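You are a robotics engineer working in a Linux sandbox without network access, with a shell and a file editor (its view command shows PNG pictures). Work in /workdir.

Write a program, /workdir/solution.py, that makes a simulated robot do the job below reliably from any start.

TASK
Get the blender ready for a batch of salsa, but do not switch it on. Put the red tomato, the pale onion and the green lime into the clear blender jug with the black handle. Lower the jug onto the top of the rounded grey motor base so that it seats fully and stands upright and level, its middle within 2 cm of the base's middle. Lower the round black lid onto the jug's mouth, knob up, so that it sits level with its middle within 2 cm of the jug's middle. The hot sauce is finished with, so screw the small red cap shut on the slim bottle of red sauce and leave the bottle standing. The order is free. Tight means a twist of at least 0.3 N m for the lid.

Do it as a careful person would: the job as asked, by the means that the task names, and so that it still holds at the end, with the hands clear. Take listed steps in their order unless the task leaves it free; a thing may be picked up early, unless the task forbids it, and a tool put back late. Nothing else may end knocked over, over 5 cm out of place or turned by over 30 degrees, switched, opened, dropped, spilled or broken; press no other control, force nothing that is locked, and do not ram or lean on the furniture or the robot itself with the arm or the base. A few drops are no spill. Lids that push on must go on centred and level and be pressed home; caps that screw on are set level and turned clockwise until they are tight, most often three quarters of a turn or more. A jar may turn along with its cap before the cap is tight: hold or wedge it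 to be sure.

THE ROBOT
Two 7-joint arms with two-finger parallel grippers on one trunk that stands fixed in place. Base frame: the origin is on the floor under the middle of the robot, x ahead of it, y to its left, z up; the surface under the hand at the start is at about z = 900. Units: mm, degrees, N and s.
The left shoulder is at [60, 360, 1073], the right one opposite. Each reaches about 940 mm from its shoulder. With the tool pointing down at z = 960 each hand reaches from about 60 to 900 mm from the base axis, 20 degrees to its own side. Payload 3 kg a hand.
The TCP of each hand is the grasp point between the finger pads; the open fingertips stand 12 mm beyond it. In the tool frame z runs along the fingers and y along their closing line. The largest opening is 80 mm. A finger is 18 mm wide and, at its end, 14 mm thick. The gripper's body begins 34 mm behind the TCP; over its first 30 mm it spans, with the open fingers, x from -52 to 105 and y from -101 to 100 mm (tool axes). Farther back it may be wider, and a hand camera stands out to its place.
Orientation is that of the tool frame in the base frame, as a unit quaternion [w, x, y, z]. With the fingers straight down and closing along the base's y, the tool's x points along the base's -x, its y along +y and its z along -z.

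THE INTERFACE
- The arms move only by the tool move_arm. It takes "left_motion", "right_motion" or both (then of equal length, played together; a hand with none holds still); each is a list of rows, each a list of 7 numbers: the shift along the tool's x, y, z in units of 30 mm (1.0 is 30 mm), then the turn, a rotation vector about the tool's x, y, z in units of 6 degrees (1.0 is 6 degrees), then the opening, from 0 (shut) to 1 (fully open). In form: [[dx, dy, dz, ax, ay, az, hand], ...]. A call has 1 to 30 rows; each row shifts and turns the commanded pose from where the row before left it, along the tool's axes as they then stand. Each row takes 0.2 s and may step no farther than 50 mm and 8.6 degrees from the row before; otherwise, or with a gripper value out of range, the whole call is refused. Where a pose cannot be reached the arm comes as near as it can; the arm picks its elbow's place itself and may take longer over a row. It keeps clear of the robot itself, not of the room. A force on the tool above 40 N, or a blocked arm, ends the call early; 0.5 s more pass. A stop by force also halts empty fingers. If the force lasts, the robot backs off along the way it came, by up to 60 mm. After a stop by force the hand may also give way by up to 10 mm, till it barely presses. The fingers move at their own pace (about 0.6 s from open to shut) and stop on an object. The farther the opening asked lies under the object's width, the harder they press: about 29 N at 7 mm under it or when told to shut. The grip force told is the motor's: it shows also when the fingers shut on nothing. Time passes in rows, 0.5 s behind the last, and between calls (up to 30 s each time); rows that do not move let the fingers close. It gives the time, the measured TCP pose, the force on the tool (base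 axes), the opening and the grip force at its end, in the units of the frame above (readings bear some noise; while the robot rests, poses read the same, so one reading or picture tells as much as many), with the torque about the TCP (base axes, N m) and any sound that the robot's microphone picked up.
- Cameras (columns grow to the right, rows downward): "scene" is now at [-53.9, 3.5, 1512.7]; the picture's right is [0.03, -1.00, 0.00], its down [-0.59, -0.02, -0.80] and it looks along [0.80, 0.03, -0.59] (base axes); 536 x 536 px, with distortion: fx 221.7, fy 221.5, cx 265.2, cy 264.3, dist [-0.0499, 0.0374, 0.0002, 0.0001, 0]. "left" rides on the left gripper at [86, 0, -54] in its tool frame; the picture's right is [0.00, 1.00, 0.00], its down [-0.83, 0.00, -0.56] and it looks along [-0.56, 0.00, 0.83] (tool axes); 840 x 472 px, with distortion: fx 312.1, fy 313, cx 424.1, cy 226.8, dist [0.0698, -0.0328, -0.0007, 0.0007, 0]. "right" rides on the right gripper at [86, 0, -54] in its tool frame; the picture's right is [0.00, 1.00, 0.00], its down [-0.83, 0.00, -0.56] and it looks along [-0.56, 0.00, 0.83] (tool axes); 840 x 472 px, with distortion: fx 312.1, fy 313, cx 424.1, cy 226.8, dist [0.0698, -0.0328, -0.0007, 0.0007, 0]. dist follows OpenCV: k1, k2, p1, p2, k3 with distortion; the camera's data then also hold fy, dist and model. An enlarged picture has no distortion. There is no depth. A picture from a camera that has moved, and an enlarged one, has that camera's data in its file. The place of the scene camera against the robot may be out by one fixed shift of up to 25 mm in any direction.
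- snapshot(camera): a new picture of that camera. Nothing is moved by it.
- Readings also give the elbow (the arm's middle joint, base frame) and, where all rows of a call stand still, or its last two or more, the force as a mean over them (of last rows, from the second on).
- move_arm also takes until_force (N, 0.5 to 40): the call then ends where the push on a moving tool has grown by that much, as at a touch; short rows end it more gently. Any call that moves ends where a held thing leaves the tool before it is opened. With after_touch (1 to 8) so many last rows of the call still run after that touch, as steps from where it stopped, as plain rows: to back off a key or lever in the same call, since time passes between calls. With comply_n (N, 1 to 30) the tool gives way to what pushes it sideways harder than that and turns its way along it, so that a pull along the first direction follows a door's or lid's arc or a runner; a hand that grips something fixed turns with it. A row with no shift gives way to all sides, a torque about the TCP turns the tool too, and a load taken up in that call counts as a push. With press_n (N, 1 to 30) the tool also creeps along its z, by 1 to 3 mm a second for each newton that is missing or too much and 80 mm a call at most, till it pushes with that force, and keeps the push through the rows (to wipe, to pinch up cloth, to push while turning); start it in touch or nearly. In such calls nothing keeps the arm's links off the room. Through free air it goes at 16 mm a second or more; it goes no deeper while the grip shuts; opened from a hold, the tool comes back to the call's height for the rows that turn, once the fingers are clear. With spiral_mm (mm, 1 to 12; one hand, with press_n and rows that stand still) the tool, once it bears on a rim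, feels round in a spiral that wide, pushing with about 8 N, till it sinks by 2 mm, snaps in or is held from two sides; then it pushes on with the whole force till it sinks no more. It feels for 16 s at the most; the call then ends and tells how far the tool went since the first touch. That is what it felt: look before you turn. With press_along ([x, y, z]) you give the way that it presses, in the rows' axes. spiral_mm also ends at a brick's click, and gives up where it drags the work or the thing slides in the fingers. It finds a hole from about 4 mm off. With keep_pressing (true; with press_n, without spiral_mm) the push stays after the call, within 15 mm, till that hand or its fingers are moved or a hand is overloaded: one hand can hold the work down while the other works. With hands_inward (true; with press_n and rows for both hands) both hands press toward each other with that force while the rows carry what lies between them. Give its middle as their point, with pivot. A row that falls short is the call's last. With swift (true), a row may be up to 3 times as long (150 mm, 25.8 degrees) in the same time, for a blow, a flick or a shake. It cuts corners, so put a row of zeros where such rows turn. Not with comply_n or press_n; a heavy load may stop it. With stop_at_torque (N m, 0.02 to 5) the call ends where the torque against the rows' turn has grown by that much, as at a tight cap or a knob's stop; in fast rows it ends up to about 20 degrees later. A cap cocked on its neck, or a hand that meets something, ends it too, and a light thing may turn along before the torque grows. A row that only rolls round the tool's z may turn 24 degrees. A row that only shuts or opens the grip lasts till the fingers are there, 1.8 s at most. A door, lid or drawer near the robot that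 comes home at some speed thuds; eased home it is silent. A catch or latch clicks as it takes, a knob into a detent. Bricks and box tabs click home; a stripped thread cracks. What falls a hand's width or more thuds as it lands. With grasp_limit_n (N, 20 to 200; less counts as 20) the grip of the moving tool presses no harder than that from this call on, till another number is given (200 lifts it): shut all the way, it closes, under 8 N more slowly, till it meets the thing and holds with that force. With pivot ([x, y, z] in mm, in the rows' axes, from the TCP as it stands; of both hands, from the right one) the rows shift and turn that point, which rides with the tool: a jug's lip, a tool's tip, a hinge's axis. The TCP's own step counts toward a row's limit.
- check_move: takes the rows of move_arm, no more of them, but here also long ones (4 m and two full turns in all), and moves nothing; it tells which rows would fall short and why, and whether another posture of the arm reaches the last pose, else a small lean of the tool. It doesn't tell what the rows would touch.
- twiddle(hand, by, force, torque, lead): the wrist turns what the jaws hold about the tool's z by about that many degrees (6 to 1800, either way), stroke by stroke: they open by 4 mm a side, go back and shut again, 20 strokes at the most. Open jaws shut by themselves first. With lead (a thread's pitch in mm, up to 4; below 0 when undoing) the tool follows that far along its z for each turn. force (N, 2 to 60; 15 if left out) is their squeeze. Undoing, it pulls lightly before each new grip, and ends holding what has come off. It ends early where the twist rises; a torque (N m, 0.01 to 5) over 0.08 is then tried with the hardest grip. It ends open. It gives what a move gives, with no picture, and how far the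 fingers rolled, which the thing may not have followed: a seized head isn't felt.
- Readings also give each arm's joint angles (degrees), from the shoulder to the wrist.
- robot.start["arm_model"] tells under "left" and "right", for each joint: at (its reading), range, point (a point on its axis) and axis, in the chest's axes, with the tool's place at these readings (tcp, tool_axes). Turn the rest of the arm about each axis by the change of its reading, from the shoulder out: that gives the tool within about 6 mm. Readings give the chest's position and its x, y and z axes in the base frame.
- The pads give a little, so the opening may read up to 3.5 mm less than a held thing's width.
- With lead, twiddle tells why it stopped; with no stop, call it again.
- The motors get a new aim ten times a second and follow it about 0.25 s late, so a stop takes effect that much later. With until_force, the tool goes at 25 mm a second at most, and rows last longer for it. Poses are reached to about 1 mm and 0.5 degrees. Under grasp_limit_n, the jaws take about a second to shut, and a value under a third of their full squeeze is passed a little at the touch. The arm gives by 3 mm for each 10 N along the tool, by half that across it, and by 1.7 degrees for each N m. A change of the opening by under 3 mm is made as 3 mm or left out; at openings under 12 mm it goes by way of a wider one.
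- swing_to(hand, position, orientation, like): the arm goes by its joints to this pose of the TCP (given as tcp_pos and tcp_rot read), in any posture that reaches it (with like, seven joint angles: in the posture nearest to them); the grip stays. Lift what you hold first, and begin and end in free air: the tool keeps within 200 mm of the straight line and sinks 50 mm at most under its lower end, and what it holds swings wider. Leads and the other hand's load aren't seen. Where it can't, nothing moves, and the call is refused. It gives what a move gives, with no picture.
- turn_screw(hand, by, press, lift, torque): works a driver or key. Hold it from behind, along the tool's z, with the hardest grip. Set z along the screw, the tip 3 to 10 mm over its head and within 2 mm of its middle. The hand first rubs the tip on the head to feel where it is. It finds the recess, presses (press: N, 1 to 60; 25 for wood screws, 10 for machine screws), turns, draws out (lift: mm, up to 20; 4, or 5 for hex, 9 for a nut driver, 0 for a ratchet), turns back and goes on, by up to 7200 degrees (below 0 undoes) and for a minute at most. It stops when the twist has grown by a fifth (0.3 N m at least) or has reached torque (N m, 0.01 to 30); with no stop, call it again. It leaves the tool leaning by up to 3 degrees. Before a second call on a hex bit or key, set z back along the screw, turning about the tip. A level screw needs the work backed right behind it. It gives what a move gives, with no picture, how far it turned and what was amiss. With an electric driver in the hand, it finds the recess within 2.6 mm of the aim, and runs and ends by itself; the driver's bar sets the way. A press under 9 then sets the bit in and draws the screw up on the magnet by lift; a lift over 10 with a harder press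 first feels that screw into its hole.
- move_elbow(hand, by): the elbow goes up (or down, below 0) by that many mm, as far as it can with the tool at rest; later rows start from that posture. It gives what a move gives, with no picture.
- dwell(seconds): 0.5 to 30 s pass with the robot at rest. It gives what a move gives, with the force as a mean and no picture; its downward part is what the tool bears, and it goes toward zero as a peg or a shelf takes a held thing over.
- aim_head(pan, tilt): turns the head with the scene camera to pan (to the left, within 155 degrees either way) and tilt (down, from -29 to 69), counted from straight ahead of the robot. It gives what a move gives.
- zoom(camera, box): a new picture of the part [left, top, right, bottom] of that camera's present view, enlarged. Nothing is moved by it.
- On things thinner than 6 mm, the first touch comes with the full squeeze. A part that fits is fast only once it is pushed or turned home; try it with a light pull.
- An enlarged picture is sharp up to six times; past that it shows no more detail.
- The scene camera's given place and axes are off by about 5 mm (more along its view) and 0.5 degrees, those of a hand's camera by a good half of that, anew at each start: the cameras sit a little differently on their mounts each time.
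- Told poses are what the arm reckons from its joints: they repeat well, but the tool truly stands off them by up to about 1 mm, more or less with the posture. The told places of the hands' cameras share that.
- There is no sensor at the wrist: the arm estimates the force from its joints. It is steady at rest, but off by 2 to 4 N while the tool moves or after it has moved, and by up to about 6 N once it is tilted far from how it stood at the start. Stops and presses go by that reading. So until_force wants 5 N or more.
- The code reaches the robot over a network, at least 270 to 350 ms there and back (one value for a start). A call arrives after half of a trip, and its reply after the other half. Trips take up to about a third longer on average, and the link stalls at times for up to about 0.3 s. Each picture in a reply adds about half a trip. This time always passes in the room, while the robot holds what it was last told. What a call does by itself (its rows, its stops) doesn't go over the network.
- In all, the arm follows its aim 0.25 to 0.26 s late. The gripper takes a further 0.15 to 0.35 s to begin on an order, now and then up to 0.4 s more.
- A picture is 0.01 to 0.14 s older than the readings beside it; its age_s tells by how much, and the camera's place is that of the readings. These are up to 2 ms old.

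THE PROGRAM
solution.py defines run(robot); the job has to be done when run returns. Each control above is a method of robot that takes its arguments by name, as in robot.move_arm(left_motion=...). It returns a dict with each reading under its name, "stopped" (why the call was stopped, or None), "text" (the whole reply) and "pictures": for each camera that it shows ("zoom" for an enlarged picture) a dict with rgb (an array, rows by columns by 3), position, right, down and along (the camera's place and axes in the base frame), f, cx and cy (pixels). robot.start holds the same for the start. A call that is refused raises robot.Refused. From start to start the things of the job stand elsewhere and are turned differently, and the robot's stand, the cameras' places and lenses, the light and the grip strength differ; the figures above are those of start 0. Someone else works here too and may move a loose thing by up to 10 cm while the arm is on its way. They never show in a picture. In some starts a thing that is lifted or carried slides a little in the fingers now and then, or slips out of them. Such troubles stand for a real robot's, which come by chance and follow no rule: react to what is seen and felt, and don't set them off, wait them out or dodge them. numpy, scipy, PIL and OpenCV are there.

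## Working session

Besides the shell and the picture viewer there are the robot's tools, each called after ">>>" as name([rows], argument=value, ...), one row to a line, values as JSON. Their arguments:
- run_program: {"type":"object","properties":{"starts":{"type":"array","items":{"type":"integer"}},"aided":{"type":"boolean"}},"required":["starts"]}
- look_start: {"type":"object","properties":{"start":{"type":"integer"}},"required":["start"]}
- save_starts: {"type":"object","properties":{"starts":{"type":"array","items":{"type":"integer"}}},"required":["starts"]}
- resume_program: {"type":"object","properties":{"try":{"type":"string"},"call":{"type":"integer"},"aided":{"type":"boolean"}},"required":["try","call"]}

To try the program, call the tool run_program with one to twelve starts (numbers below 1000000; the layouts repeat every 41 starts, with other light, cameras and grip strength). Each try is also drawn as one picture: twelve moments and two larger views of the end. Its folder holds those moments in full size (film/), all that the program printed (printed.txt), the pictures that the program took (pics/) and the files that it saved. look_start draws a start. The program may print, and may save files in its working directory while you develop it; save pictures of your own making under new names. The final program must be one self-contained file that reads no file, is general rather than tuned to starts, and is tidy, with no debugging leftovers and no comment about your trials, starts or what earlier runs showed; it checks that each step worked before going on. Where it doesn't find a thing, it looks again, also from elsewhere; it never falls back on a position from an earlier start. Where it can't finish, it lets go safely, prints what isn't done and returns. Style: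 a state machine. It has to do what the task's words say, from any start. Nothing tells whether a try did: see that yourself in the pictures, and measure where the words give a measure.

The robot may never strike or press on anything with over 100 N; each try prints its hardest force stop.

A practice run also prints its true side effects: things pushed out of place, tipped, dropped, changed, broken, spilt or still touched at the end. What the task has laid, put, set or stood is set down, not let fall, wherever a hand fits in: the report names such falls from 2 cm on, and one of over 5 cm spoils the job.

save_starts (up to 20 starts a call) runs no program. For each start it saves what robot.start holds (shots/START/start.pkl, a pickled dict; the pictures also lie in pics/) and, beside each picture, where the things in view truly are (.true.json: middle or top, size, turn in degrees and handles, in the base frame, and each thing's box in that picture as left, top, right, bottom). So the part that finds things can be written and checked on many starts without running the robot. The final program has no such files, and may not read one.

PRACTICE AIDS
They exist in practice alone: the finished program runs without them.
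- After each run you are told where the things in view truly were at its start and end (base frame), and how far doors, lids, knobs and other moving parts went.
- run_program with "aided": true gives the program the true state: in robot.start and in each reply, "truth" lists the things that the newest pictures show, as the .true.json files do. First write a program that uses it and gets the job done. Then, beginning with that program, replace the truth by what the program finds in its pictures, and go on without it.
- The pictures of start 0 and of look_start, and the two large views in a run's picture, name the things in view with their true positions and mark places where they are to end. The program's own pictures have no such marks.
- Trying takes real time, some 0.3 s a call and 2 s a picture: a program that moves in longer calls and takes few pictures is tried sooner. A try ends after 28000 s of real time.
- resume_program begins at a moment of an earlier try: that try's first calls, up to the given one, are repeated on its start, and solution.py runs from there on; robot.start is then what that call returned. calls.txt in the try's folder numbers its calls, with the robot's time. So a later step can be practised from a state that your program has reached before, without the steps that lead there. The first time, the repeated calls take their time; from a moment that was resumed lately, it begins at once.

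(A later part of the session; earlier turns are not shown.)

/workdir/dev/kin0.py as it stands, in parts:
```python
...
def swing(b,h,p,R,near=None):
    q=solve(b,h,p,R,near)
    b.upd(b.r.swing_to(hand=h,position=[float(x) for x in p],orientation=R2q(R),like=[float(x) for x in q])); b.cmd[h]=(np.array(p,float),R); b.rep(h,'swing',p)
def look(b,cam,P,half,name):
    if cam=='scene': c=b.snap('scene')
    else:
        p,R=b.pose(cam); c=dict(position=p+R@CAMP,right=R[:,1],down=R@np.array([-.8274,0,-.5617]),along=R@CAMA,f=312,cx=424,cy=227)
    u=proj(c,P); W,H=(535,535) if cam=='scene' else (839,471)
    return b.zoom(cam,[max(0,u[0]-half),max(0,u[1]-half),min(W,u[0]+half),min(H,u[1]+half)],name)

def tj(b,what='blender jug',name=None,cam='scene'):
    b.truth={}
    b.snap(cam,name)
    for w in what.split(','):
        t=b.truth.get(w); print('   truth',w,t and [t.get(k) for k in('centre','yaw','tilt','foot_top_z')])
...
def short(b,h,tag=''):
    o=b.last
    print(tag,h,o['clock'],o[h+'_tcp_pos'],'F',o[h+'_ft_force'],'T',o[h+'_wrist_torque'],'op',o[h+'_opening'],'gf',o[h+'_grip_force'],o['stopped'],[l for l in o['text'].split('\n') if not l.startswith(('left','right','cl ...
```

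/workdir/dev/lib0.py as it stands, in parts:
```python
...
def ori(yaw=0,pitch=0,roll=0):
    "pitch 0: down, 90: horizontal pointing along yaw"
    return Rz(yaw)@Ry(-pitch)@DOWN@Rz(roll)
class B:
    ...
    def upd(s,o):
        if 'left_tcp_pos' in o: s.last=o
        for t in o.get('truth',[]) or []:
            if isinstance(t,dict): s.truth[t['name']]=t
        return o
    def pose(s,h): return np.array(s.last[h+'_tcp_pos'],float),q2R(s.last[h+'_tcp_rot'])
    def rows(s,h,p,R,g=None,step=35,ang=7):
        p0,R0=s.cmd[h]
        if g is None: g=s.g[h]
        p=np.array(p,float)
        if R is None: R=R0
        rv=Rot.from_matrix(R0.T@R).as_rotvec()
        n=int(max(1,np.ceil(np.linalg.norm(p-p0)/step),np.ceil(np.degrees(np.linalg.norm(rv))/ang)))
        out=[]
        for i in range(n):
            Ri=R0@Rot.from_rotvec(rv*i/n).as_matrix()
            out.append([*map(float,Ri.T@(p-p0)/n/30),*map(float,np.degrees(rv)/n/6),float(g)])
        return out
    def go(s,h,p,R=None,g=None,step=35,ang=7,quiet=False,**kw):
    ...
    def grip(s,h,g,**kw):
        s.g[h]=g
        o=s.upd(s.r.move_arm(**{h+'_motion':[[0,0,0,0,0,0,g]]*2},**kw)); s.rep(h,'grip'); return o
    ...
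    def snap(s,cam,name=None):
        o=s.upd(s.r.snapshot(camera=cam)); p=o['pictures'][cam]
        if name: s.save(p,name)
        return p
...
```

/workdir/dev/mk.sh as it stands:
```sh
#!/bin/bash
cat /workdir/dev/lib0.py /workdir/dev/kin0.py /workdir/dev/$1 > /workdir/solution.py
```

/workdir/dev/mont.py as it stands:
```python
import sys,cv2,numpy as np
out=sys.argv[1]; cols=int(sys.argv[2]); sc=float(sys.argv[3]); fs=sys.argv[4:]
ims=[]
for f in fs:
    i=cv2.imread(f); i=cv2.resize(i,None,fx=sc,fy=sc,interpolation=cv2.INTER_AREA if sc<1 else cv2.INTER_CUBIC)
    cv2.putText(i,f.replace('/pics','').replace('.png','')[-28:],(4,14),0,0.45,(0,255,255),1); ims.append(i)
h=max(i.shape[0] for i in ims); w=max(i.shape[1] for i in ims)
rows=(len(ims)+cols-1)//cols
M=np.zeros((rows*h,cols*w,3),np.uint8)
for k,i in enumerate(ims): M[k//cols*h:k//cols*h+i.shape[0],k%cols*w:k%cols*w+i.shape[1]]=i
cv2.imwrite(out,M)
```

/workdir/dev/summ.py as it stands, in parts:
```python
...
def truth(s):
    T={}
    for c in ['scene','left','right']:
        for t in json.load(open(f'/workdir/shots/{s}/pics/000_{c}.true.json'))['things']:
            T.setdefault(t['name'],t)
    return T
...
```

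>>> resume_program(try="010_start0", call=19, aided=true)

```text
start 0: the program ran to its end; ended at 149 s after 70 calls; force stops 0; side effects: none; picture: runs/012_start0/film.png
truly, at the start (base frame, mm): tomato middle [522.0, -209.0, 925.0], turned 128.0 degrees; blender jug middle [663.0, 152.0, 1003.0], turned -90.0 degrees; onion middle [499.0, 9.0, 939.0], turned -109.0 degrees; lime middle [491.0, -109.0, 923.0], turned -28.0 degrees; blender middle [706.0, -102.0, 975.0], turned -101.0 degrees; blender lid middle [495.0, 204.0, 919.0], turned 97.0 degrees; hot sauce bottle middle [815.0, -246.0, 991.0], turned 56.0 degrees; microwave time dial middle [483.0, 362.0, 1057.0], turned to 0.0 degrees (shut 0.0, open 330.0)
truly, at the end (base frame, mm): tomato middle [729.0, -120.0, 1163.0], turned 167.0 degrees; blender jug middle [706.0, -125.0, 1153.0], turned -89.0 degrees; onion middle [721.0, -85.0, 1119.0], turned -110.0 degrees; lime middle [682.0, -129.0, 1129.0], turned -26.0 degrees; blender middle [706.0, -102.0, 975.0], turned -101.0 degrees; blender lid middle [515.0, 118.0, 919.0], turned 102.0 degrees; hot sauce bottle middle [815.0, -246.0, 991.0], turned 56.0 degrees; microwave time dial middle [483.0, 362.0, 1057.0], turned to 0.0 degrees (shut 0.0, open 330.0); blender drive middle [706.0, -102.0, 1046.0], turned to -0.0 degrees (shut 0.0, open 180.0)
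truly, parts that move: microwave time dial turns from 0 (shut) to 330 (open) degrees: 0 at the start, 0 to 0 on the way, 0 at the end; blender speed dial turns from 0 (shut) to 120 (open) degrees: 0 at the start, 0 to 0 on the way, 0 at the end; blender drive turns from 0 (shut) to 180 (open) degrees: -0 at the start, -0 to -0 on the way, -0 at the end; microwave start button slides from 0 (shut) to 2 (open) mm: -0 at the start, -0 to -0 on the way, -0 at the end; microwave stop button slides from 0 (shut) to 2 (open) mm: -0 at the start, -0 to -0 on the way, -0 at the end; right steel cupboard sliding door slides from 0 (shut) to 440 (open) mm: 0 at the start, 0 to 0 on the way, 0 at the end; microwave door turns from 0 (shut) to 100 (open) degrees: 0 at the start, 0 to 0 on the way, 0 at the end; microwave turntable turns from 0 (shut) to 90 (open) degrees: 0 at the start, 0 to 0 on the way, 0 at the end
79.9 gf 0.0 None ['heard: thud']
   truth lime [[682.0, -129.0, 1129.0], -27.0, 133, [1086.0, 1172.0]]
   truth blender jug [[706.0, -125.0, 1153.0], -89.0, 0, [1050.0, 1255.0]]
go right 96.0 [518.5, -210.4, 932.0] F [-1.6, -3.0, 1.1] T [-0.05, -0.07, 0.43] op 79.9 gf 0.0 None []
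grip right 97.6 [518.4, -210.5, 932.4] F [-1.5, -3.3, 1.3] T [-0.02, -0.12, 0.44] op 62.2 gf 3.2 None []
go right 102.1 [521.8, -208.9, 1327.7] F [-0.9, -2.8, -0.3] T [-0.11, -0.24, 0.28] op 61.8 gf 2.2 None []
go right 107.5 [705.6, -101.2, 1276.0] F [-1.0, -2.8, -0.2] T [-0.08, -0.14, 0.28] op 61.8 gf 2.5 None []
grip right 109.5 [705.5, -101.0, 1276.1] F [-0.6, -2.8, 1.0] T [-0.05, -0.11, 0.37] op 79.9 gf 0.1 None []
   truth tomato [[729.0, -120.0, 1163.0], 167.0, 70, [1120.0, 1207.0]]
   truth blender jug [[706.0, -125.0, 1153.0], -89.0, 0, [1050.0, 1255.0]]
go right 120.5 [486.2, 198.5, 957.7] F [-0.5, -2.1, 2.4] T [-0.15, 0.0, 0.18] op 79.9 gf 0.1 None []
go right 122.1 [491.0, 202.3, 942.7] F [-1.2, -1.7, 3.0] T [-0.36, -0.07, 0.15] op 79.9 gf 0.0 None []
go right 123.1 [490.8, 202.2, 943.5] F [-1.2, -1.8, 2.7] T [-0.21, -0.07, 0.18] op 79.9 gf 0.1 None []
grip right 124.9 [490.8, 202.2, 943.5] F [-1.2, -1.8, 2.7] T [-0.21, -0.07, 0.18] op 0.0 gf 21.4 None []
go right 128.0 [477.4, 149.2, 1107.5] F [-1.1, -1.5, 0.5] T [-0.1, -0.27, 0.08] op 0.0 gf 21.4 None []
   truth blender lid [[515.0, 118.0, 919.0], 102.0, 0, [900.0, 939.0]]
go right 132.4 [480.4, 49.3, 1337.7] F [-0.3, 0.0, 0.5] T [-0.12, -0.06, -0.04] op 0.0 gf 21.4 None []
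go right 136.2 [712.2, -99.8, 1325.6] F [-1.1, -2.4, -0.2] T [-0.02, -0.29, 0.04] op 0.0 gf 21.4 None []
   truth blender lid [[515.0, 118.0, 919.0], 102.0, 0, [900.0, 939.0]]
   truth blender jug [[706.0, -125.0, 1153.0], -89.0, 0, [1050.0, 1255.0]]
go right 140.8 [711.7, -100.1, 1265.2] F [-0.4, -2.7, 1.0] T [0.07, -0.03, 0.11] op 0.0 gf 21.4 None []
   truth blender lid [[515.0, 118.0, 919.0], 102.0, 0, [900.0, 939.0]]
   truth blender jug [[706.0, -125.0, 1153.0], -89.0, 0, [1050.0, 1255.0]]
grip right 143.3 [711.7, -100.2, 1265.2] F [-0.4, -2.7, 1.1] T [0.07, -0.02, 0.11] op 79.9 gf 0.2 None []
go right 144.7 [676.4, -99.4, 1345.3] F [-0.2, -2.1, -0.5] T [-0.04, -0.15, 0.21] op 79.9 gf 0.1 None []
go right 147.8 [449.8, -300.1, 1347.8] F [0.7, -1.5, 1.1] T [0.03, 0.03, 0.27] op 79.9 gf 0.0 None []
   truth blender lid [[515.0, 118.0, 919.0], 102.0, 0, [900.0, 939.0]]
   truth blender jug [[706.0, -125.0, 1153.0], -89.0, 0, [1050.0, 1255.0]]
```

```bash
cd /workdir; ls runs/012_start0/pics | grep png | tr '\n' ' '; python3 dev/mont.py v/a.png 2 0.9 shots/3/pics/000_left.png shots/3/pics/000_right.png shots/13/pics/000_left.png shots/13/pics/000_right.png shots/32/pics/000_left.png shots/32/pics/000_right.png
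```

```text
030_right.png 040_right.png 043_right.png 046_scene.png 049_right.png 058_right.png 062_right.png 064_scene.png 067_right.png 076_right.png 080_right.png 083_scene.png 086_right.png 092_right.png 095_scene.png 096_right.png 100_right.png 101_scene.png 102_zoom.png 104_scene.png 107_right.png 109_scene.png 110_zoom.png 
```

View /workdir/v/a.png

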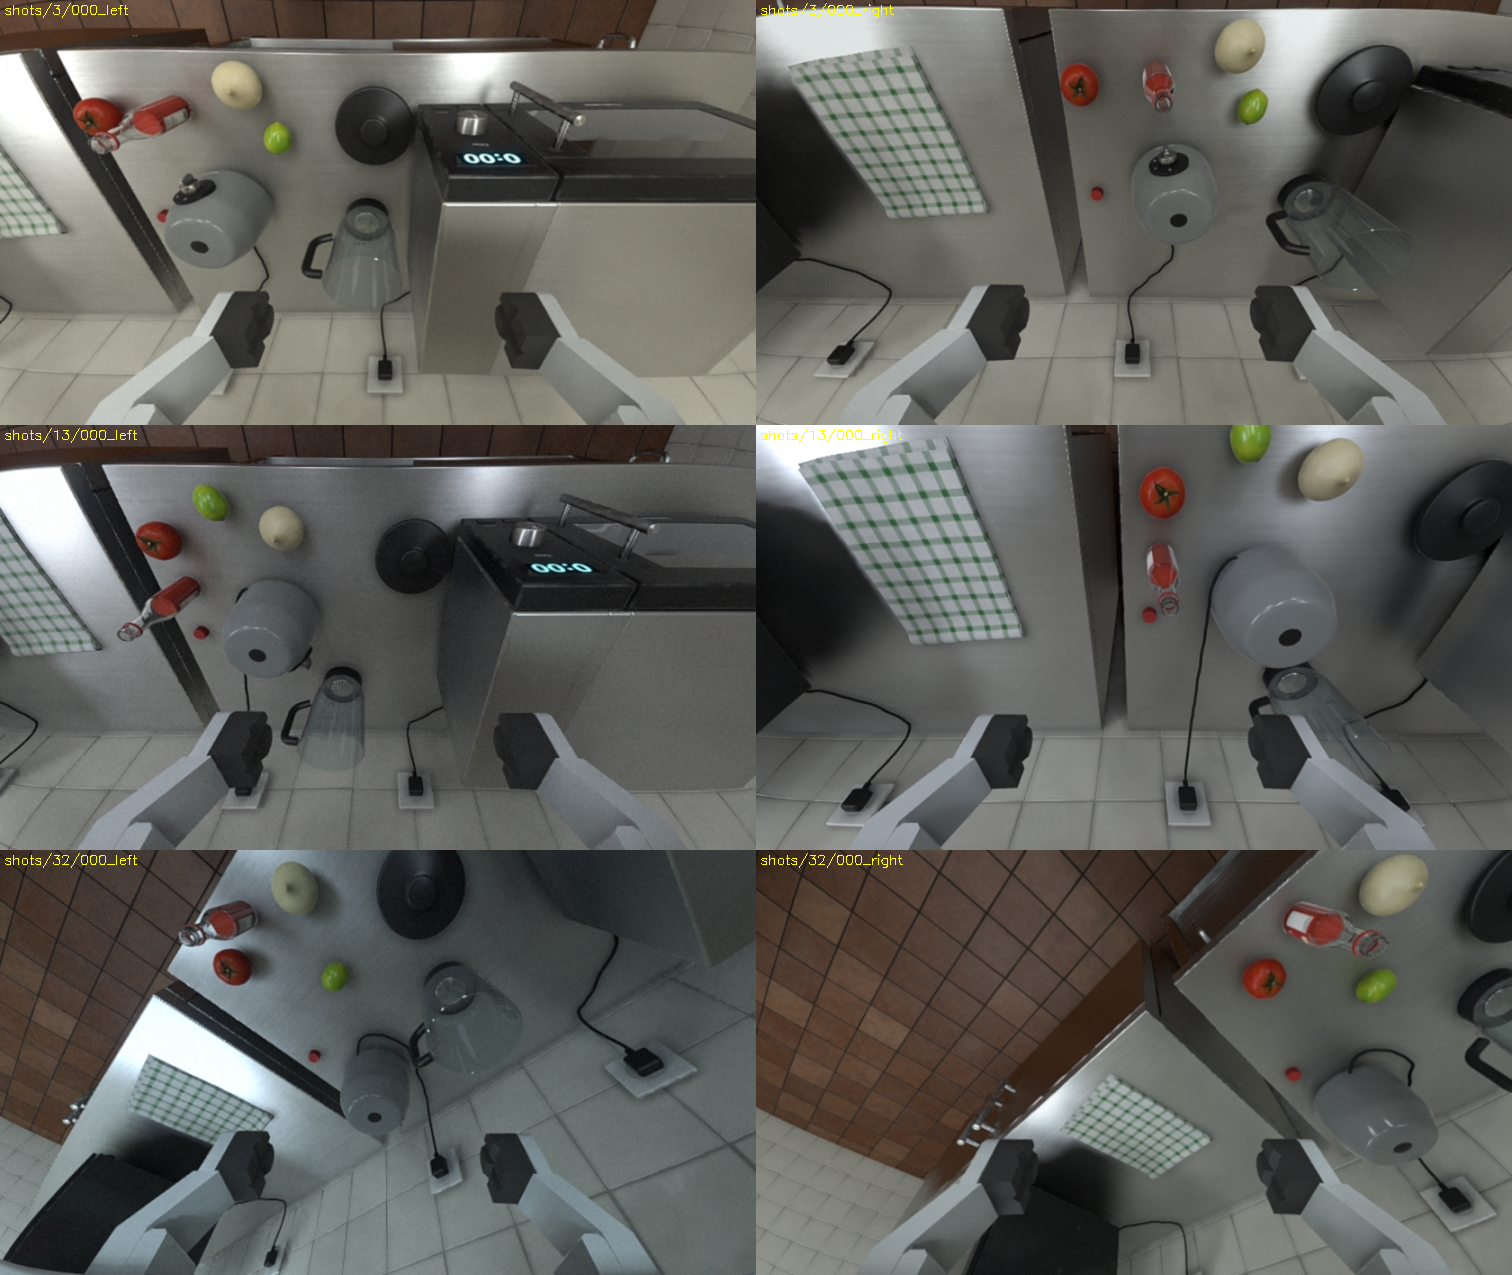

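```bash
cd /workdir; ls runs/011_start4/pics | grep png | tr '\n' ' '; python3 dev/mont.py v/a.png 3 0.6 runs/012_start0/pics/{030,040,043,076,080,086}_right.png runs/012_start0/pics/083_scene.png runs/012_start0/pics/110_zoom.png $(ls runs/011_start4/pics/*_right.png | sed -n 2,5p); grep -E "onion|lime|heard" runs/012_start0/printed.txt | cut -c1-200; head -12 runs/012_start0/printed.txt | cut -c1-200
```

```text
000_left.png 000_right.png 000_scene.png 005_right.png 010_right.png 017_left.png 020_left.png 024_right.png 025_right.png 027_right.png 029_right.png 030_zoom.png 033_right.png 039_right.png 040_zoom.png grip right 60.7 [705.5, -99.5, 1269.9] F [-0.5, -2.0, -0.1] T [-0.13, -0.29, 0.31] op 79.9 gf 0.1 None ['heard: thud']
   truth onion [[721.0, -88.0, 1119.0], -109.0, 20, [1065.0, 1173.0]]
grip right 84.3 [705.9, -100.6, 1270.4] F [-1.5, -1.5, 2.0] T [-0.16, -0.17, 0.26] op 79.9 gf 0.0 None ['heard: thud']
   truth lime [[682.0, -129.0, 1129.0], -27.0, 133, [1086.0, 1172.0]]
ik [  26.4  -38.5    7.7  138.    -9.    36.7 -160.6] 0.0 elbow [ -63.3 -409.3 1371.4]
swing right 41.0 [451.1, -99.4, 1300.7] F [0.6, -1.9, 1.0] T [-0.19, -0.03, 0.31] op 39.6 gf 0.0 None []
go right 47.4 [495.5, 6.9, 938.2] F [-1.8, -1.9, 0.9] T [-0.14, -0.18, 0.21] op 79.5 gf 0.1 None []
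grip right 48.8 [495.3, 7.1, 938.3] F [-1.9, -1.6, 0.9] T [-0.11, -0.21, 0.21] op 72.2 gf 25.1 None []
go right 53.4 [495.7, 7.4, 1319.5] F [0.1, -2.0, -1.5] T [-0.13, -0.08, 0.29] op 72.2 gf 25.4 None []
go right 58.8 [705.3, -99.6, 1269.8] F [-0.5, -2.3, -1.2] T [0.08, -0.14, 0.39] op 72.2 gf 25.6 None []
grip right 60.7 [705.5, -99.5, 1269.9] F [-0.5, -2.0, -0.1] T [-0.13, -0.29, 0.31] op 79.9 gf 0.1 None ['heard: thud']
   truth onion [[721.0, -88.0, 1119.0], -109.0, 20, [1065.0, 1173.0]]
   truth blender jug [[706.0, -125.0, 1153.0], -89.0, 0, [1050.0, 1255.0]]
go right 71.4 [490.4, -109.0, 923.0] F [-1.4, -1.7, 1.1] T [-0.23, -0.07, 0.38] op 79.9 gf 0.0 None []
grip right 73.0 [491.5, -108.8, 923.0] F [-1.1, -1.4, 1.1] T [-0.15, 0.01, 0.28] op 50.0 gf 29.1 None []
go right 78.2 [490.5, -109.6, 1320.2] F [-2.0, -2.6, -1.1] T [-0.06, -0.2, 0.29] op 50.0 gf 29.0 None []
```

View /workdir/v/a.png

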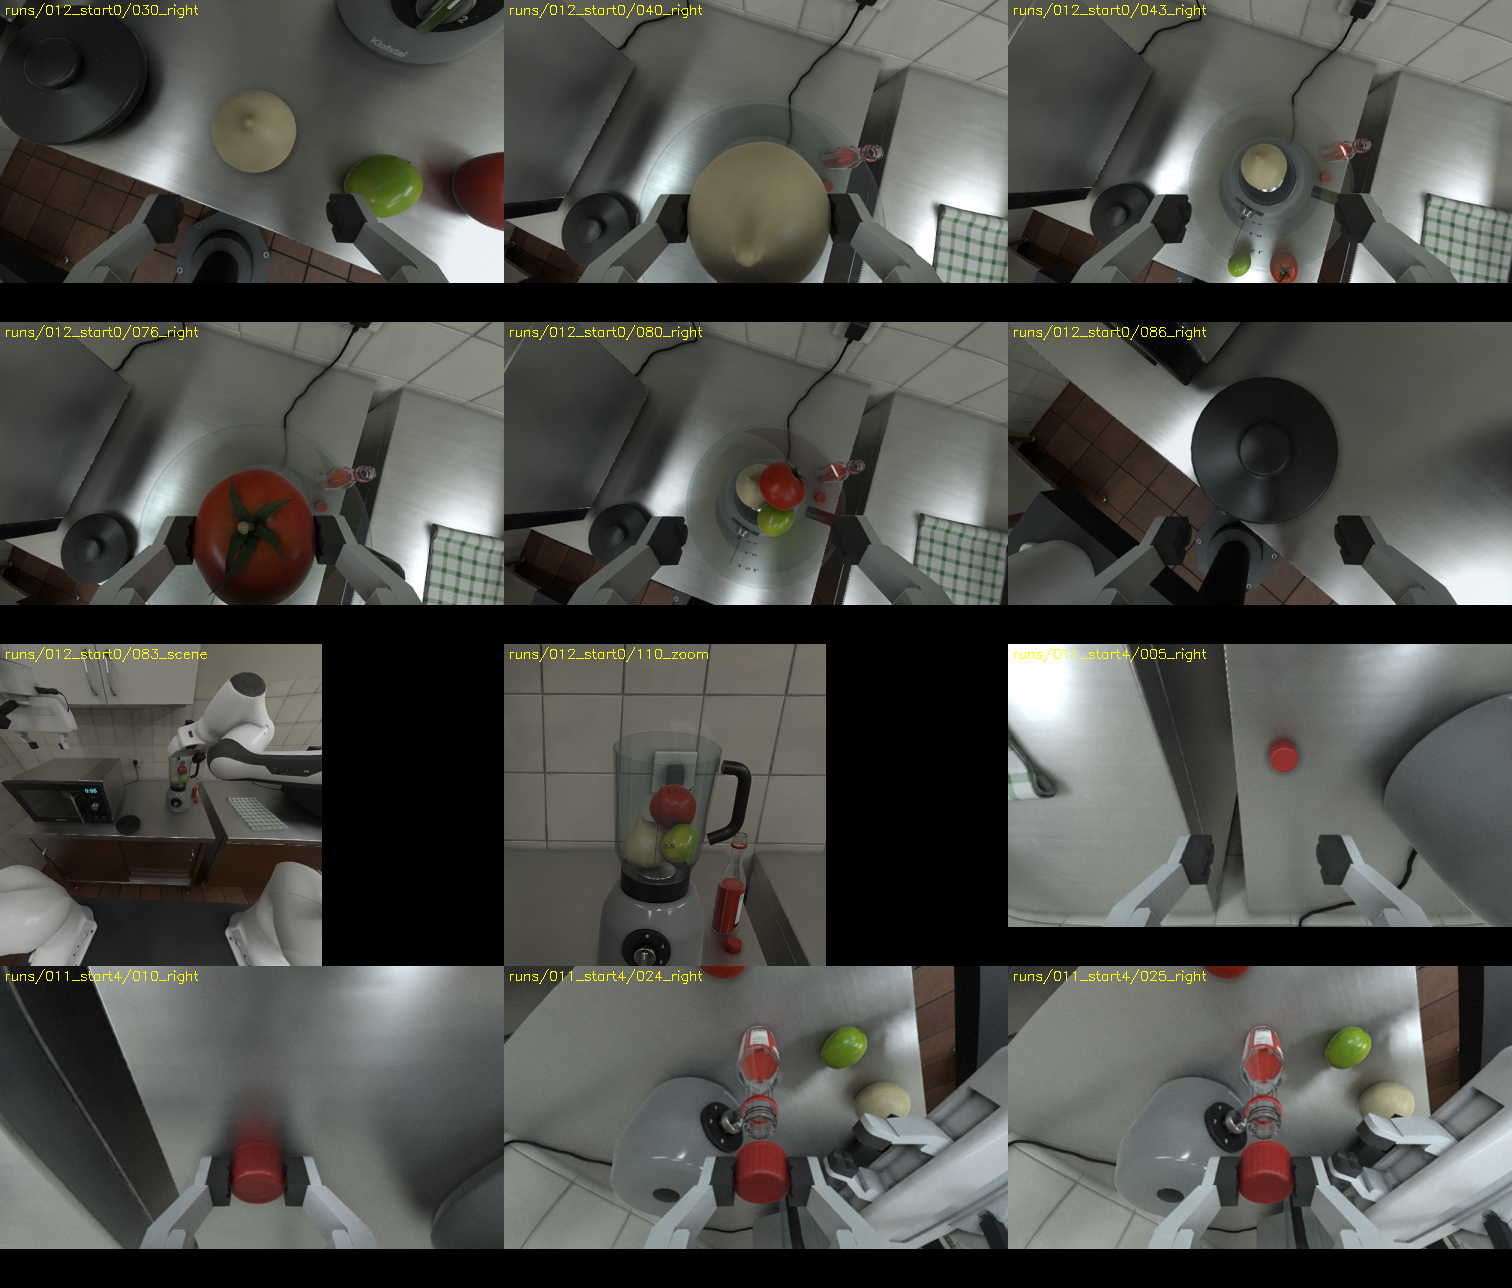

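```bash
cd /workdir; python3 - <<'EOF'
import cv2,numpy as np
ims=[]
for s,c in[(0,'left'),(3,'right'),(13,'left'),(32,'right')]:
    im=cv2.imread(f'shots/{s}/pics/000_{c}.png')[300:472,80:770]
    ims.append(cv2.resize(im,None,fx=2,fy=2,interpolation=cv2.INTER_CUBIC))
cv2.imwrite('v/a.png',np.vstack(ims))
EOF
cat shots/0/pics/000_left.json; cat runs/012_start0/pics/086_right.json
```

```text
{"position": [304.3, 126.8, 1467.9], "right": [0.0006, 1.0, 0.0], "down": [0.8274, -0.0005, 0.5617], "along": [0.5617, -0.0004, -0.8274], "f": 312.1, "cx": 424.1, "cy": 226.8, "fy": 313.0, "dist": [0.0698, -0.0328, -0.0007, 0.0007, 0], "model": "radial", "age_s": 0.031}{"position": [487.5, 198.7, 1110.2], "right": [0.6412, -0.7674, -0.0052], "down": [-0.7674, -0.6412, -0.0027], "along": [-0.0013, 0.0057, -1.0], "f": 312.1, "cx": 424.1, "cy": 226.8, "fy": 313.0, "dist": [0.0698, -0.0328, -0.0007, 0.0007, 0], "model": "radial", "age_s": 0.027}
```

View /workdir/v/a.png

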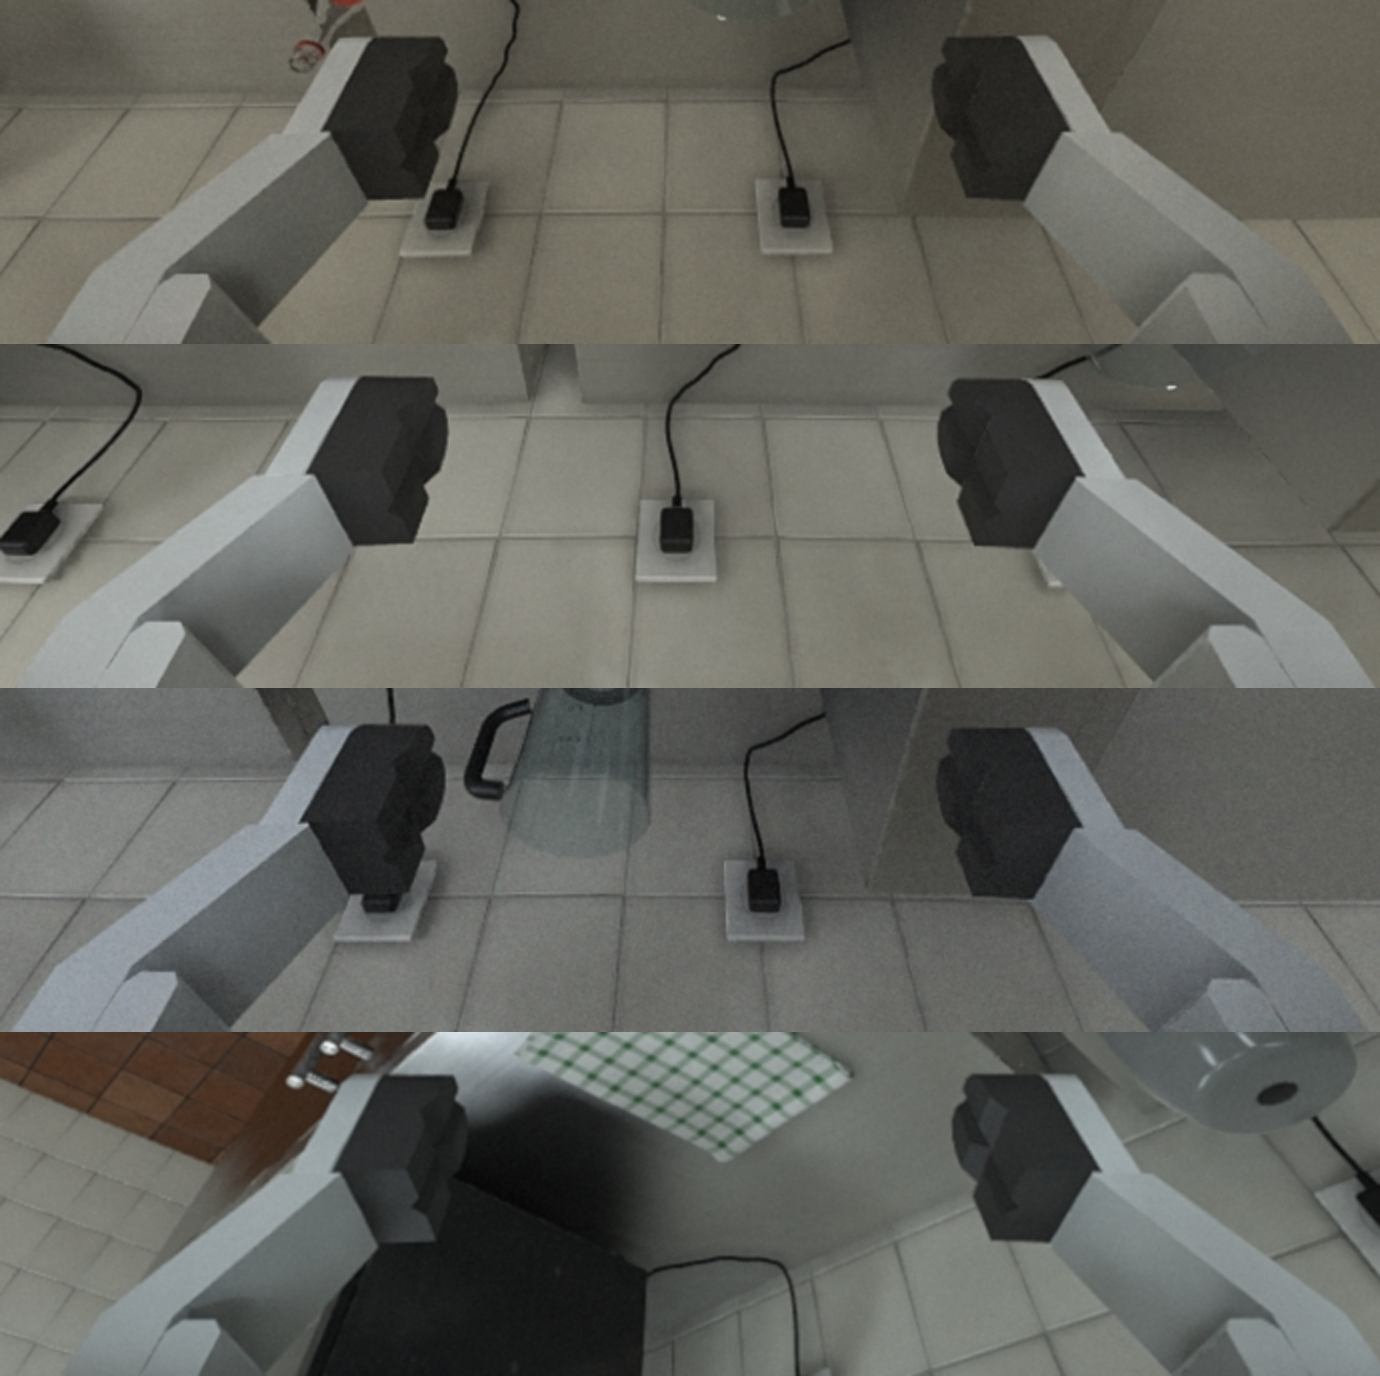

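```bash
cd /workdir; python3 - <<'EOF'
s=open('dev/lib0.py').read()
s=s.replace("        p0,R0=s.cmd[h]\n","        p0,R0=s.pose(h)\n")
open('dev/lib0.py','w').write(s)
s=open('dev/kin0.py').read()
s=s.replace("""[l for l in o['text'].split('\\n') if not l.startswith(('left','right','clock','chest','head'))])""","""[l[:200] for l in o['text'].split('\\n') if not l.startswith(('left_','right_','clock','chest','head'))])""")
open('dev/kin0.py','w').write(s)
EOF
cat > dev/e9.py <<'EOF'
def run(robot):
    A=np.array
    b=B(robot); B.rep=lambda s,h,tag='',p=None: short(s,h,tag)
    bot=A(b.truth['hot sauce bottle']['centre'])*[1,1,0]+[0,0,900]
    b.go('left',[350,300,1300],ori(0,0),quiet=True)
    R=ori(0,0,-90); h='right'
    b.go(h,[740,-300,1100],R,g=0.6,quiet=True); b.go(h,[750,-300,1020],R,quiet=True); b.truth={}; b.snap(h); cap=A(b.truth['lid']['centre']); print(cap)
    b.go(h,[cap[0],cap[1],950],R,quiet=True); b.snap(h); b.go(h,[cap[0],cap[1],915],R,step=10); b.snap(h); b.grip(h,0); b.snap(h)
    b.go(h,[cap[0]-30,cap[1],1150],R); b.go(h,[550,-400,1200],R,quiet=True)
    RL=ori(-30,60,0); d=RL[:,2]; g=bot+[0,0,85]-5*A([.866,-.5,0])
    swing(b,'left',g-70*d+[0,0,200],RL); b.go('left',g-70*d,RL); print(b.last['left_joint angles']); b.snap('left'); b.go('left',g,RL,step=15,until_force=8); b.snap('left'); b.grip('left',0); tj(b,'hot sauce bottle',cam='left')
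    R=ori(0,0,-90)
    b.go(h,[bot[0],bot[1],1160],R,quiet=True); b.go(h,[bot[0],bot[1],1103],R); tj(b,'lid,hot sauce bottle',cam=h)
    bb=A(b.truth['hot sauce bottle']['centre']); cc=A(b.truth['lid']['centre']); p=b.pose(h)[0]+(bb-cc)*[1,1,0]
    b.go(h,p,R); look(b,h,bb*[1,1,0]+[0,0,1075],50,None)
    b.go(h,p*[1,1,0]+[0,0,1075],R,step=5,until_force=6); tj(b,'lid,hot sauce bottle',cam=h); look(b,'scene',bb+[0,0,50],45,None)
    for i in range(3):
        o=b.upd(robot.twiddle(hand=h,by=540,force=20,torque=0.45,lead=3.5)); short(b,h,'twiddle'); short(b,'left'); tj(b,'lid,hot sauce bottle',cam=h)
    b.cmd[h]=b.pose(h); b.grip(h,0.6); b.go(h,[bot[0],bot[1],1200],None); b.grip('left',1); b.go('left',g-70*d,RL); tj(b,'lid,hot sauce bottle',cam=h); look(b,'scene',bb+[0,0,50],45,None)
EOF
dev/mk.sh e9.py
```

```text
(no output)
```

>>> run_program(starts=[3], aided=true)

```text
start 3: the program ran to its end; ended at 109 s after 41 calls; force stops 0; side effects: none; picture: runs/013_start3/film.png
truly, at the start (base frame, mm): tomato middle [522.0, -309.0, 925.0], turned 118.0 degrees; blender jug middle [755.0, 132.0, 1003.0], turned -90.0 degrees; onion middle [466.0, -51.0, 939.0], turned -173.0 degrees; lime middle [558.0, -6.0, 923.0], turned -8.0 degrees; blender middle [715.0, -138.0, 975.0], turned -78.0 degrees; blender lid middle [539.0, 177.0, 919.0], turned 118.0 degrees; hot sauce bottle middle [510.0, -179.0, 991.0], turned 79.0 degrees; microwave time dial middle [483.0, 311.0, 1057.0], turned to 0.0 degrees (shut 0.0, open 330.0); blender drive middle [715.0, -138.0, 1046.0], turned to -0.0 degrees (shut 0.0, open 180.0); blender speed dial middle [624.0, -158.0, 985.0], turned to 0.0 degrees (shut 0.0, open 120.0); microwave start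 button middle [492.0, 289.0, 949.0], slid to -0.0 (shut 0.0, open 2.0)
truly, at the end (base frame, mm): tomato middle [522.0, -309.0, 925.0], turned 118.0 degrees; blender jug middle [755.0, 132.0, 1003.0], turned -90.0 degrees; onion middle [466.0, -51.0, 939.0], turned -173.0 degrees; lime middle [558.0, -6.0, 923.0], turned -8.0 degrees; blender middle [715.0, -138.0, 975.0], turned -78.0 degrees; blender lid middle [539.0, 177.0, 919.0], turned 118.0 degrees; hot sauce bottle middle [511.0, -178.0, 991.0], turned 75.0 degrees; lid middle [511.0, -178.0, 1078.0], turned -2.0 degrees; blender speed dial middle [624.0, -158.0, 985.0], turned to 0.0 degrees (shut 0.0, open 120.0); blender drive middle [715.0, -138.0, 1046.0], turned to -0.0 degrees (shut 0.0, open 180.0); microwave start button middle [492.0, 289.0, 949.0], slid to -0.0 (shut 0.0, open 2.0)
truly, parts that move: microwave time dial turns from 0 (shut) to 330 (open) degrees: 0 at the start, 0 to 0 on the way, 0 at the end; blender drive turns from 0 (shut) to 180 (open) degrees: -0 at the start, -0 to -0 on the way, -0 at the end; blender speed dial turns from 0 (shut) to 120 (open) degrees: 0 at the start, 0 to 0 on the way, 0 at the end; microwave start button slides from 0 (shut) to 2 (open) mm: -0 at the start, -0 to -0 on the way, -0 at the end; microwave stop button slides from 0 (shut) to 2 (open) mm: -0 at the start, -0 to -0 on the way, -0 at the end; microwave door turns from 0 (shut) to 100 (open) degrees: 0 at the start, 0 to 0 on the way, 0 at the end
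 for']
 left 69.1 [506.3, -176.2, 985.3] F [2.4, -2.7, 2.7] T [0.34, 0.21, -0.28] op 44.3 gf 22.5 the twist at the wrist rose to the torque asked for ['fingers rolled: 251.0', 'strokes: 4', 'stopped: the twist at the wrist rose to the torque asked for']
   truth lid [[505.0, -176.0, 1078.0], 0.0, 3, [1068.0, 1088.0]]
   truth hot sauce bottle [[510.0, -178.0, 992.0], 75.0, 3, [899.0, 1085.0]]
twiddle right 83.7 [509.3, -176.7, 1083.5] F [0.5, 0.3, -0.6] T [-0.16, -0.04, -0.09] op 41.8 gf 0.1 the twist at the wrist rose to the torque asked for ['fingers rolled: 17.0', 'strokes: 2', 'stopped: the twist at the wrist rose to the torque asked for']
 left 83.7 [506.5, -176.1, 984.9] F [2.5, -3.0, 2.3] T [0.29, 0.22, -0.06] op 44.3 gf 22.7 the twist at the wrist rose to the torque asked for ['fingers rolled: 17.0', 'strokes: 2', 'stopped: the twist at the wrist rose to the torque asked for']
   truth lid [[509.0, -177.0, 1078.0], -1.0, 1, [1068.0, 1087.0]]
   truth hot sauce bottle [[510.0, -178.0, 992.0], 75.0, 1, [900.0, 1084.0]]
twiddle right 100.7 [508.7, -179.9, 1084.1] F [0.7, 0.0, -0.7] T [-0.05, 0.02, -0.11] op 41.8 gf 0.1 the twist at the wrist rose to the torque asked for ['fingers rolled: 42.0', 'strokes: 2', 'stopped: the twist at the wrist rose to the torque asked for']
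 left 100.7 [506.6, -176.2, 984.7] F [2.1, -3.1, 2.2] T [0.26, 0.01, -0.01] op 44.3 gf 22.5 the twist at the wrist rose to the torque asked for ['fingers rolled: 42.0', 'strokes: 2', 'stopped: the twist at the wrist rose to the torque asked for']
   truth lid [[510.0, -179.0, 1078.0], -2.0, 0, [1069.0, 1087.0]]
   truth hot sauce bottle [[510.0, -178.0, 992.0], 75.0, 0, [900.0, 1083.0]]
grip right 102.7 [508.8, -180.0, 1084.0] F [0.6, 0.0, -0.6] T [-0.05, 0.01, -0.11] op 47.9 gf 0.2 None ["right joints allow a turn about the tool's z of: [160.0, -210.0]"]
go right 104.3 [509.8, -179.7, 1200.2] F [0.3, 0.5, -0.9] T [-0.05, 0.1, 0.05] op 47.9 gf 0.1 None ["right joints allow a turn about the tool's z of: [130.0, -210.0]"]
grip left 106.1 [506.5, -176.1, 984.7] F [2.2, -2.9, 1.8] T [0.3, -0.03, 0.05] op 79.9 gf 0.0 None ["left joints allow a turn about the tool's z of: [340.0, -40.0]"]
go left 107.5 [454.1, -145.7, 1019.8] F [2.5, -3.5, 2.6] T [0.39, 0.21, 0.0] op 79.9 gf 0.1 None ["left joints allow a turn about the tool's z of: [330.0, -40.0]"]
   truth lid [[511.0, -178.0, 1078.0], -2.0, 0, [1069.0, 1087.0]]
   truth hot sauce bottle [[511.0, -178.0, 991.0], 75.0, 0, [900.0, 1083.0]]
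```

```bash
cd /workdir; head -24 runs/013_start3/printed.txt | cut -c1-330; ls runs/013_start3/pics | grep png | tr '\n' ' '; python3 dev/mont.py v/a.png 3 0.6 $(ls runs/013_start3/pics/*.png | sed -n 5,19p)
```

```text
[ 750. -300.  909.]
go right 10.9 [750.4, -299.7, 915.8] F [0.1, 0.1, -0.4] T [-0.01, -0.04, 0.04] op 47.9 gf 0.1 None ["right joints allow a turn about the tool's z of: [230.0, -150.0]"]
grip right 13.6 [750.3, -299.7, 915.8] F [-0.2, 0.0, -0.3] T [0.0, -0.07, 0.04] op 26.6 gf 23.9 None ["right joints allow a turn about the tool's z of: [230.0, -150.0]"]
go right 16.4 [719.0, -299.4, 1150.1] F [0.1, -0.9, -1.1] T [0.19, 0.01, -0.13] op 26.6 gf 24.2 None ["right joints allow a turn about the tool's z of: [210.0, -130.0]"]
ik [ 26.7  -6.1  23.1 120.7 -66.5  17.2  77.8] 0.0 elbow [  82.5  312.2 1395.4]
swing left 21.7 [452.6, -146.5, 1219.8] F [2.8, -3.8, 2.2] T [0.33, 0.14, 0.01] op 79.9 gf 0.1 None []
go left 25.0 [452.3, -146.1, 1020.2] F [2.3, -3.2, 2.3] T [0.47, 0.11, -0.08] op 79.9 gf 0.0 None ["left joints allow a turn about the tool's z of: [330.0, -40.0]"]
[-11.3, 22.0, 67.7, 125.1, -120.3, 36.4, 119.2]
go left 29.9 [506.5, -176.0, 985.1] F [1.7, -4.1, 4.0] T [0.5, 0.09, 0.05] op 79.9 gf 0.0 None ["left joints allow a turn about the tool's z of: [340.0, -40.0]"]
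grip left 32.9 [506.4, -176.2, 985.2] F [1.6, -4.3, 4.1] T [0.55, 0.07, 0.02] op 45.0 gf 23.6 None ["left joints allow a turn about the tool's z of: [340.0, -40.0]"]
   truth hot sauce bottle [[511.0, -178.0, 992.0], 79.0, 0, [900.0, 1083.0]]
go right 36.9 [509.7, -179.0, 1103.1] F [-0.6, 0.2, -0.6] T [-0.02, -0.15, -0.03] op 26.6 gf 23.9 None ["right joints allow a turn about the tool's z of: [230.0, -140.0]"]
   truth lid [[510.0, -180.0, 1097.0], -90.0, 0, [1088.0, 1106.0]]
   truth hot sauce bottle [[511.0, -178.0, 992.0], 79.0, 0, [900.0, 1083.0]]
go right 38.4 [511.0, -177.2, 1103.3] F [-0.9, -0.2, -0.7] T [0.0, -0.14, -0.06] op 26.6 gf 24.5 None ["right joints allow a turn about the tool's z of: [190.0, -140.0]"]
go right 40.9 [510.4, -177.4, 1087.1] F [0.0, 0.0, 0.3] T [-0.18, 0.05, -0.04] op 26.6 gf 24.2 stopped in row 6 (right hand): the force on the tool changed by as much as was asked; the commanded pose now lies on the row's line, as far along as the tool got ["right joints allow a turn about the tool's z of: [190.0, -140.0]", "sto
   truth lid [[511.0, -178.0, 1081.0], -90.0, 0, [1072.0, 1090.0]]
   truth hot sauce bottle [[511.0, -178.0, 992.0], 79.0, 0, [900.0, 1083.0]]
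twiddle right 69.1 [509.9, -177.4, 1083.6] F [-0.1, 0.1, -1.4] T [0.01, -0.05, -0.04] op 41.8 gf 0.0 the twist at the wrist rose to the torque asked for ['fingers rolled: 251.0', 'strokes: 4', 'stopped: the twist at the wrist rose to the torque asked for']
 left 69.1 [506.3, -176.2, 985.3] F [2.4, -2.7, 2.7] T [0.34, 0.21, -0.28] op 44.3 gf 22.5 the twist at the wrist rose to the torque asked for ['fingers rolled: 251.0', 'strokes: 4', 'stopped: the twist at the wrist rose to the torque asked for']
   truth lid [[505.0, -176.0, 1078.0], 0.0, 3, [1068.0, 1088.0]]
   truth hot sauce bottle [[510.0, -178.0, 992.0], 75.0, 3, [899.0, 1085.0]]
twiddle right 83.7 [509.3, -176.7, 1083.5] F [0.5, 0.3, -0.6] T [-0.16, -0.04, -0.09] op 41.8 gf 0.1 the twist at the wrist rose to the torque asked for ['fingers rolled: 17.0', 'strokes: 2', 'stopped: the twist at the wrist rose to the torque asked for']
 left 83.7 [506.5, -176.1, 984.9] F [2.5, -3.0, 2.3] T [0.29, 0.22, -0.06] op 44.3 gf 22.7 the twist at the wrist rose to the torque asked for ['fingers rolled: 17.0', 'strokes: 2', 'stopped: the twist at the wrist rose to the torque asked for']
000_left.png 000_right.png 000_scene.png 005_right.png 007_right.png 010_right.png 012_right.png 019_left.png 022_left.png 024_left.png 028_right.png 030_zoom.png 033_right.png 034_scene.png 035_zoom.png 038_right.png 041_right.png 044_right.png 050_right.png 051_scene.png 052_zoom.png 
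```

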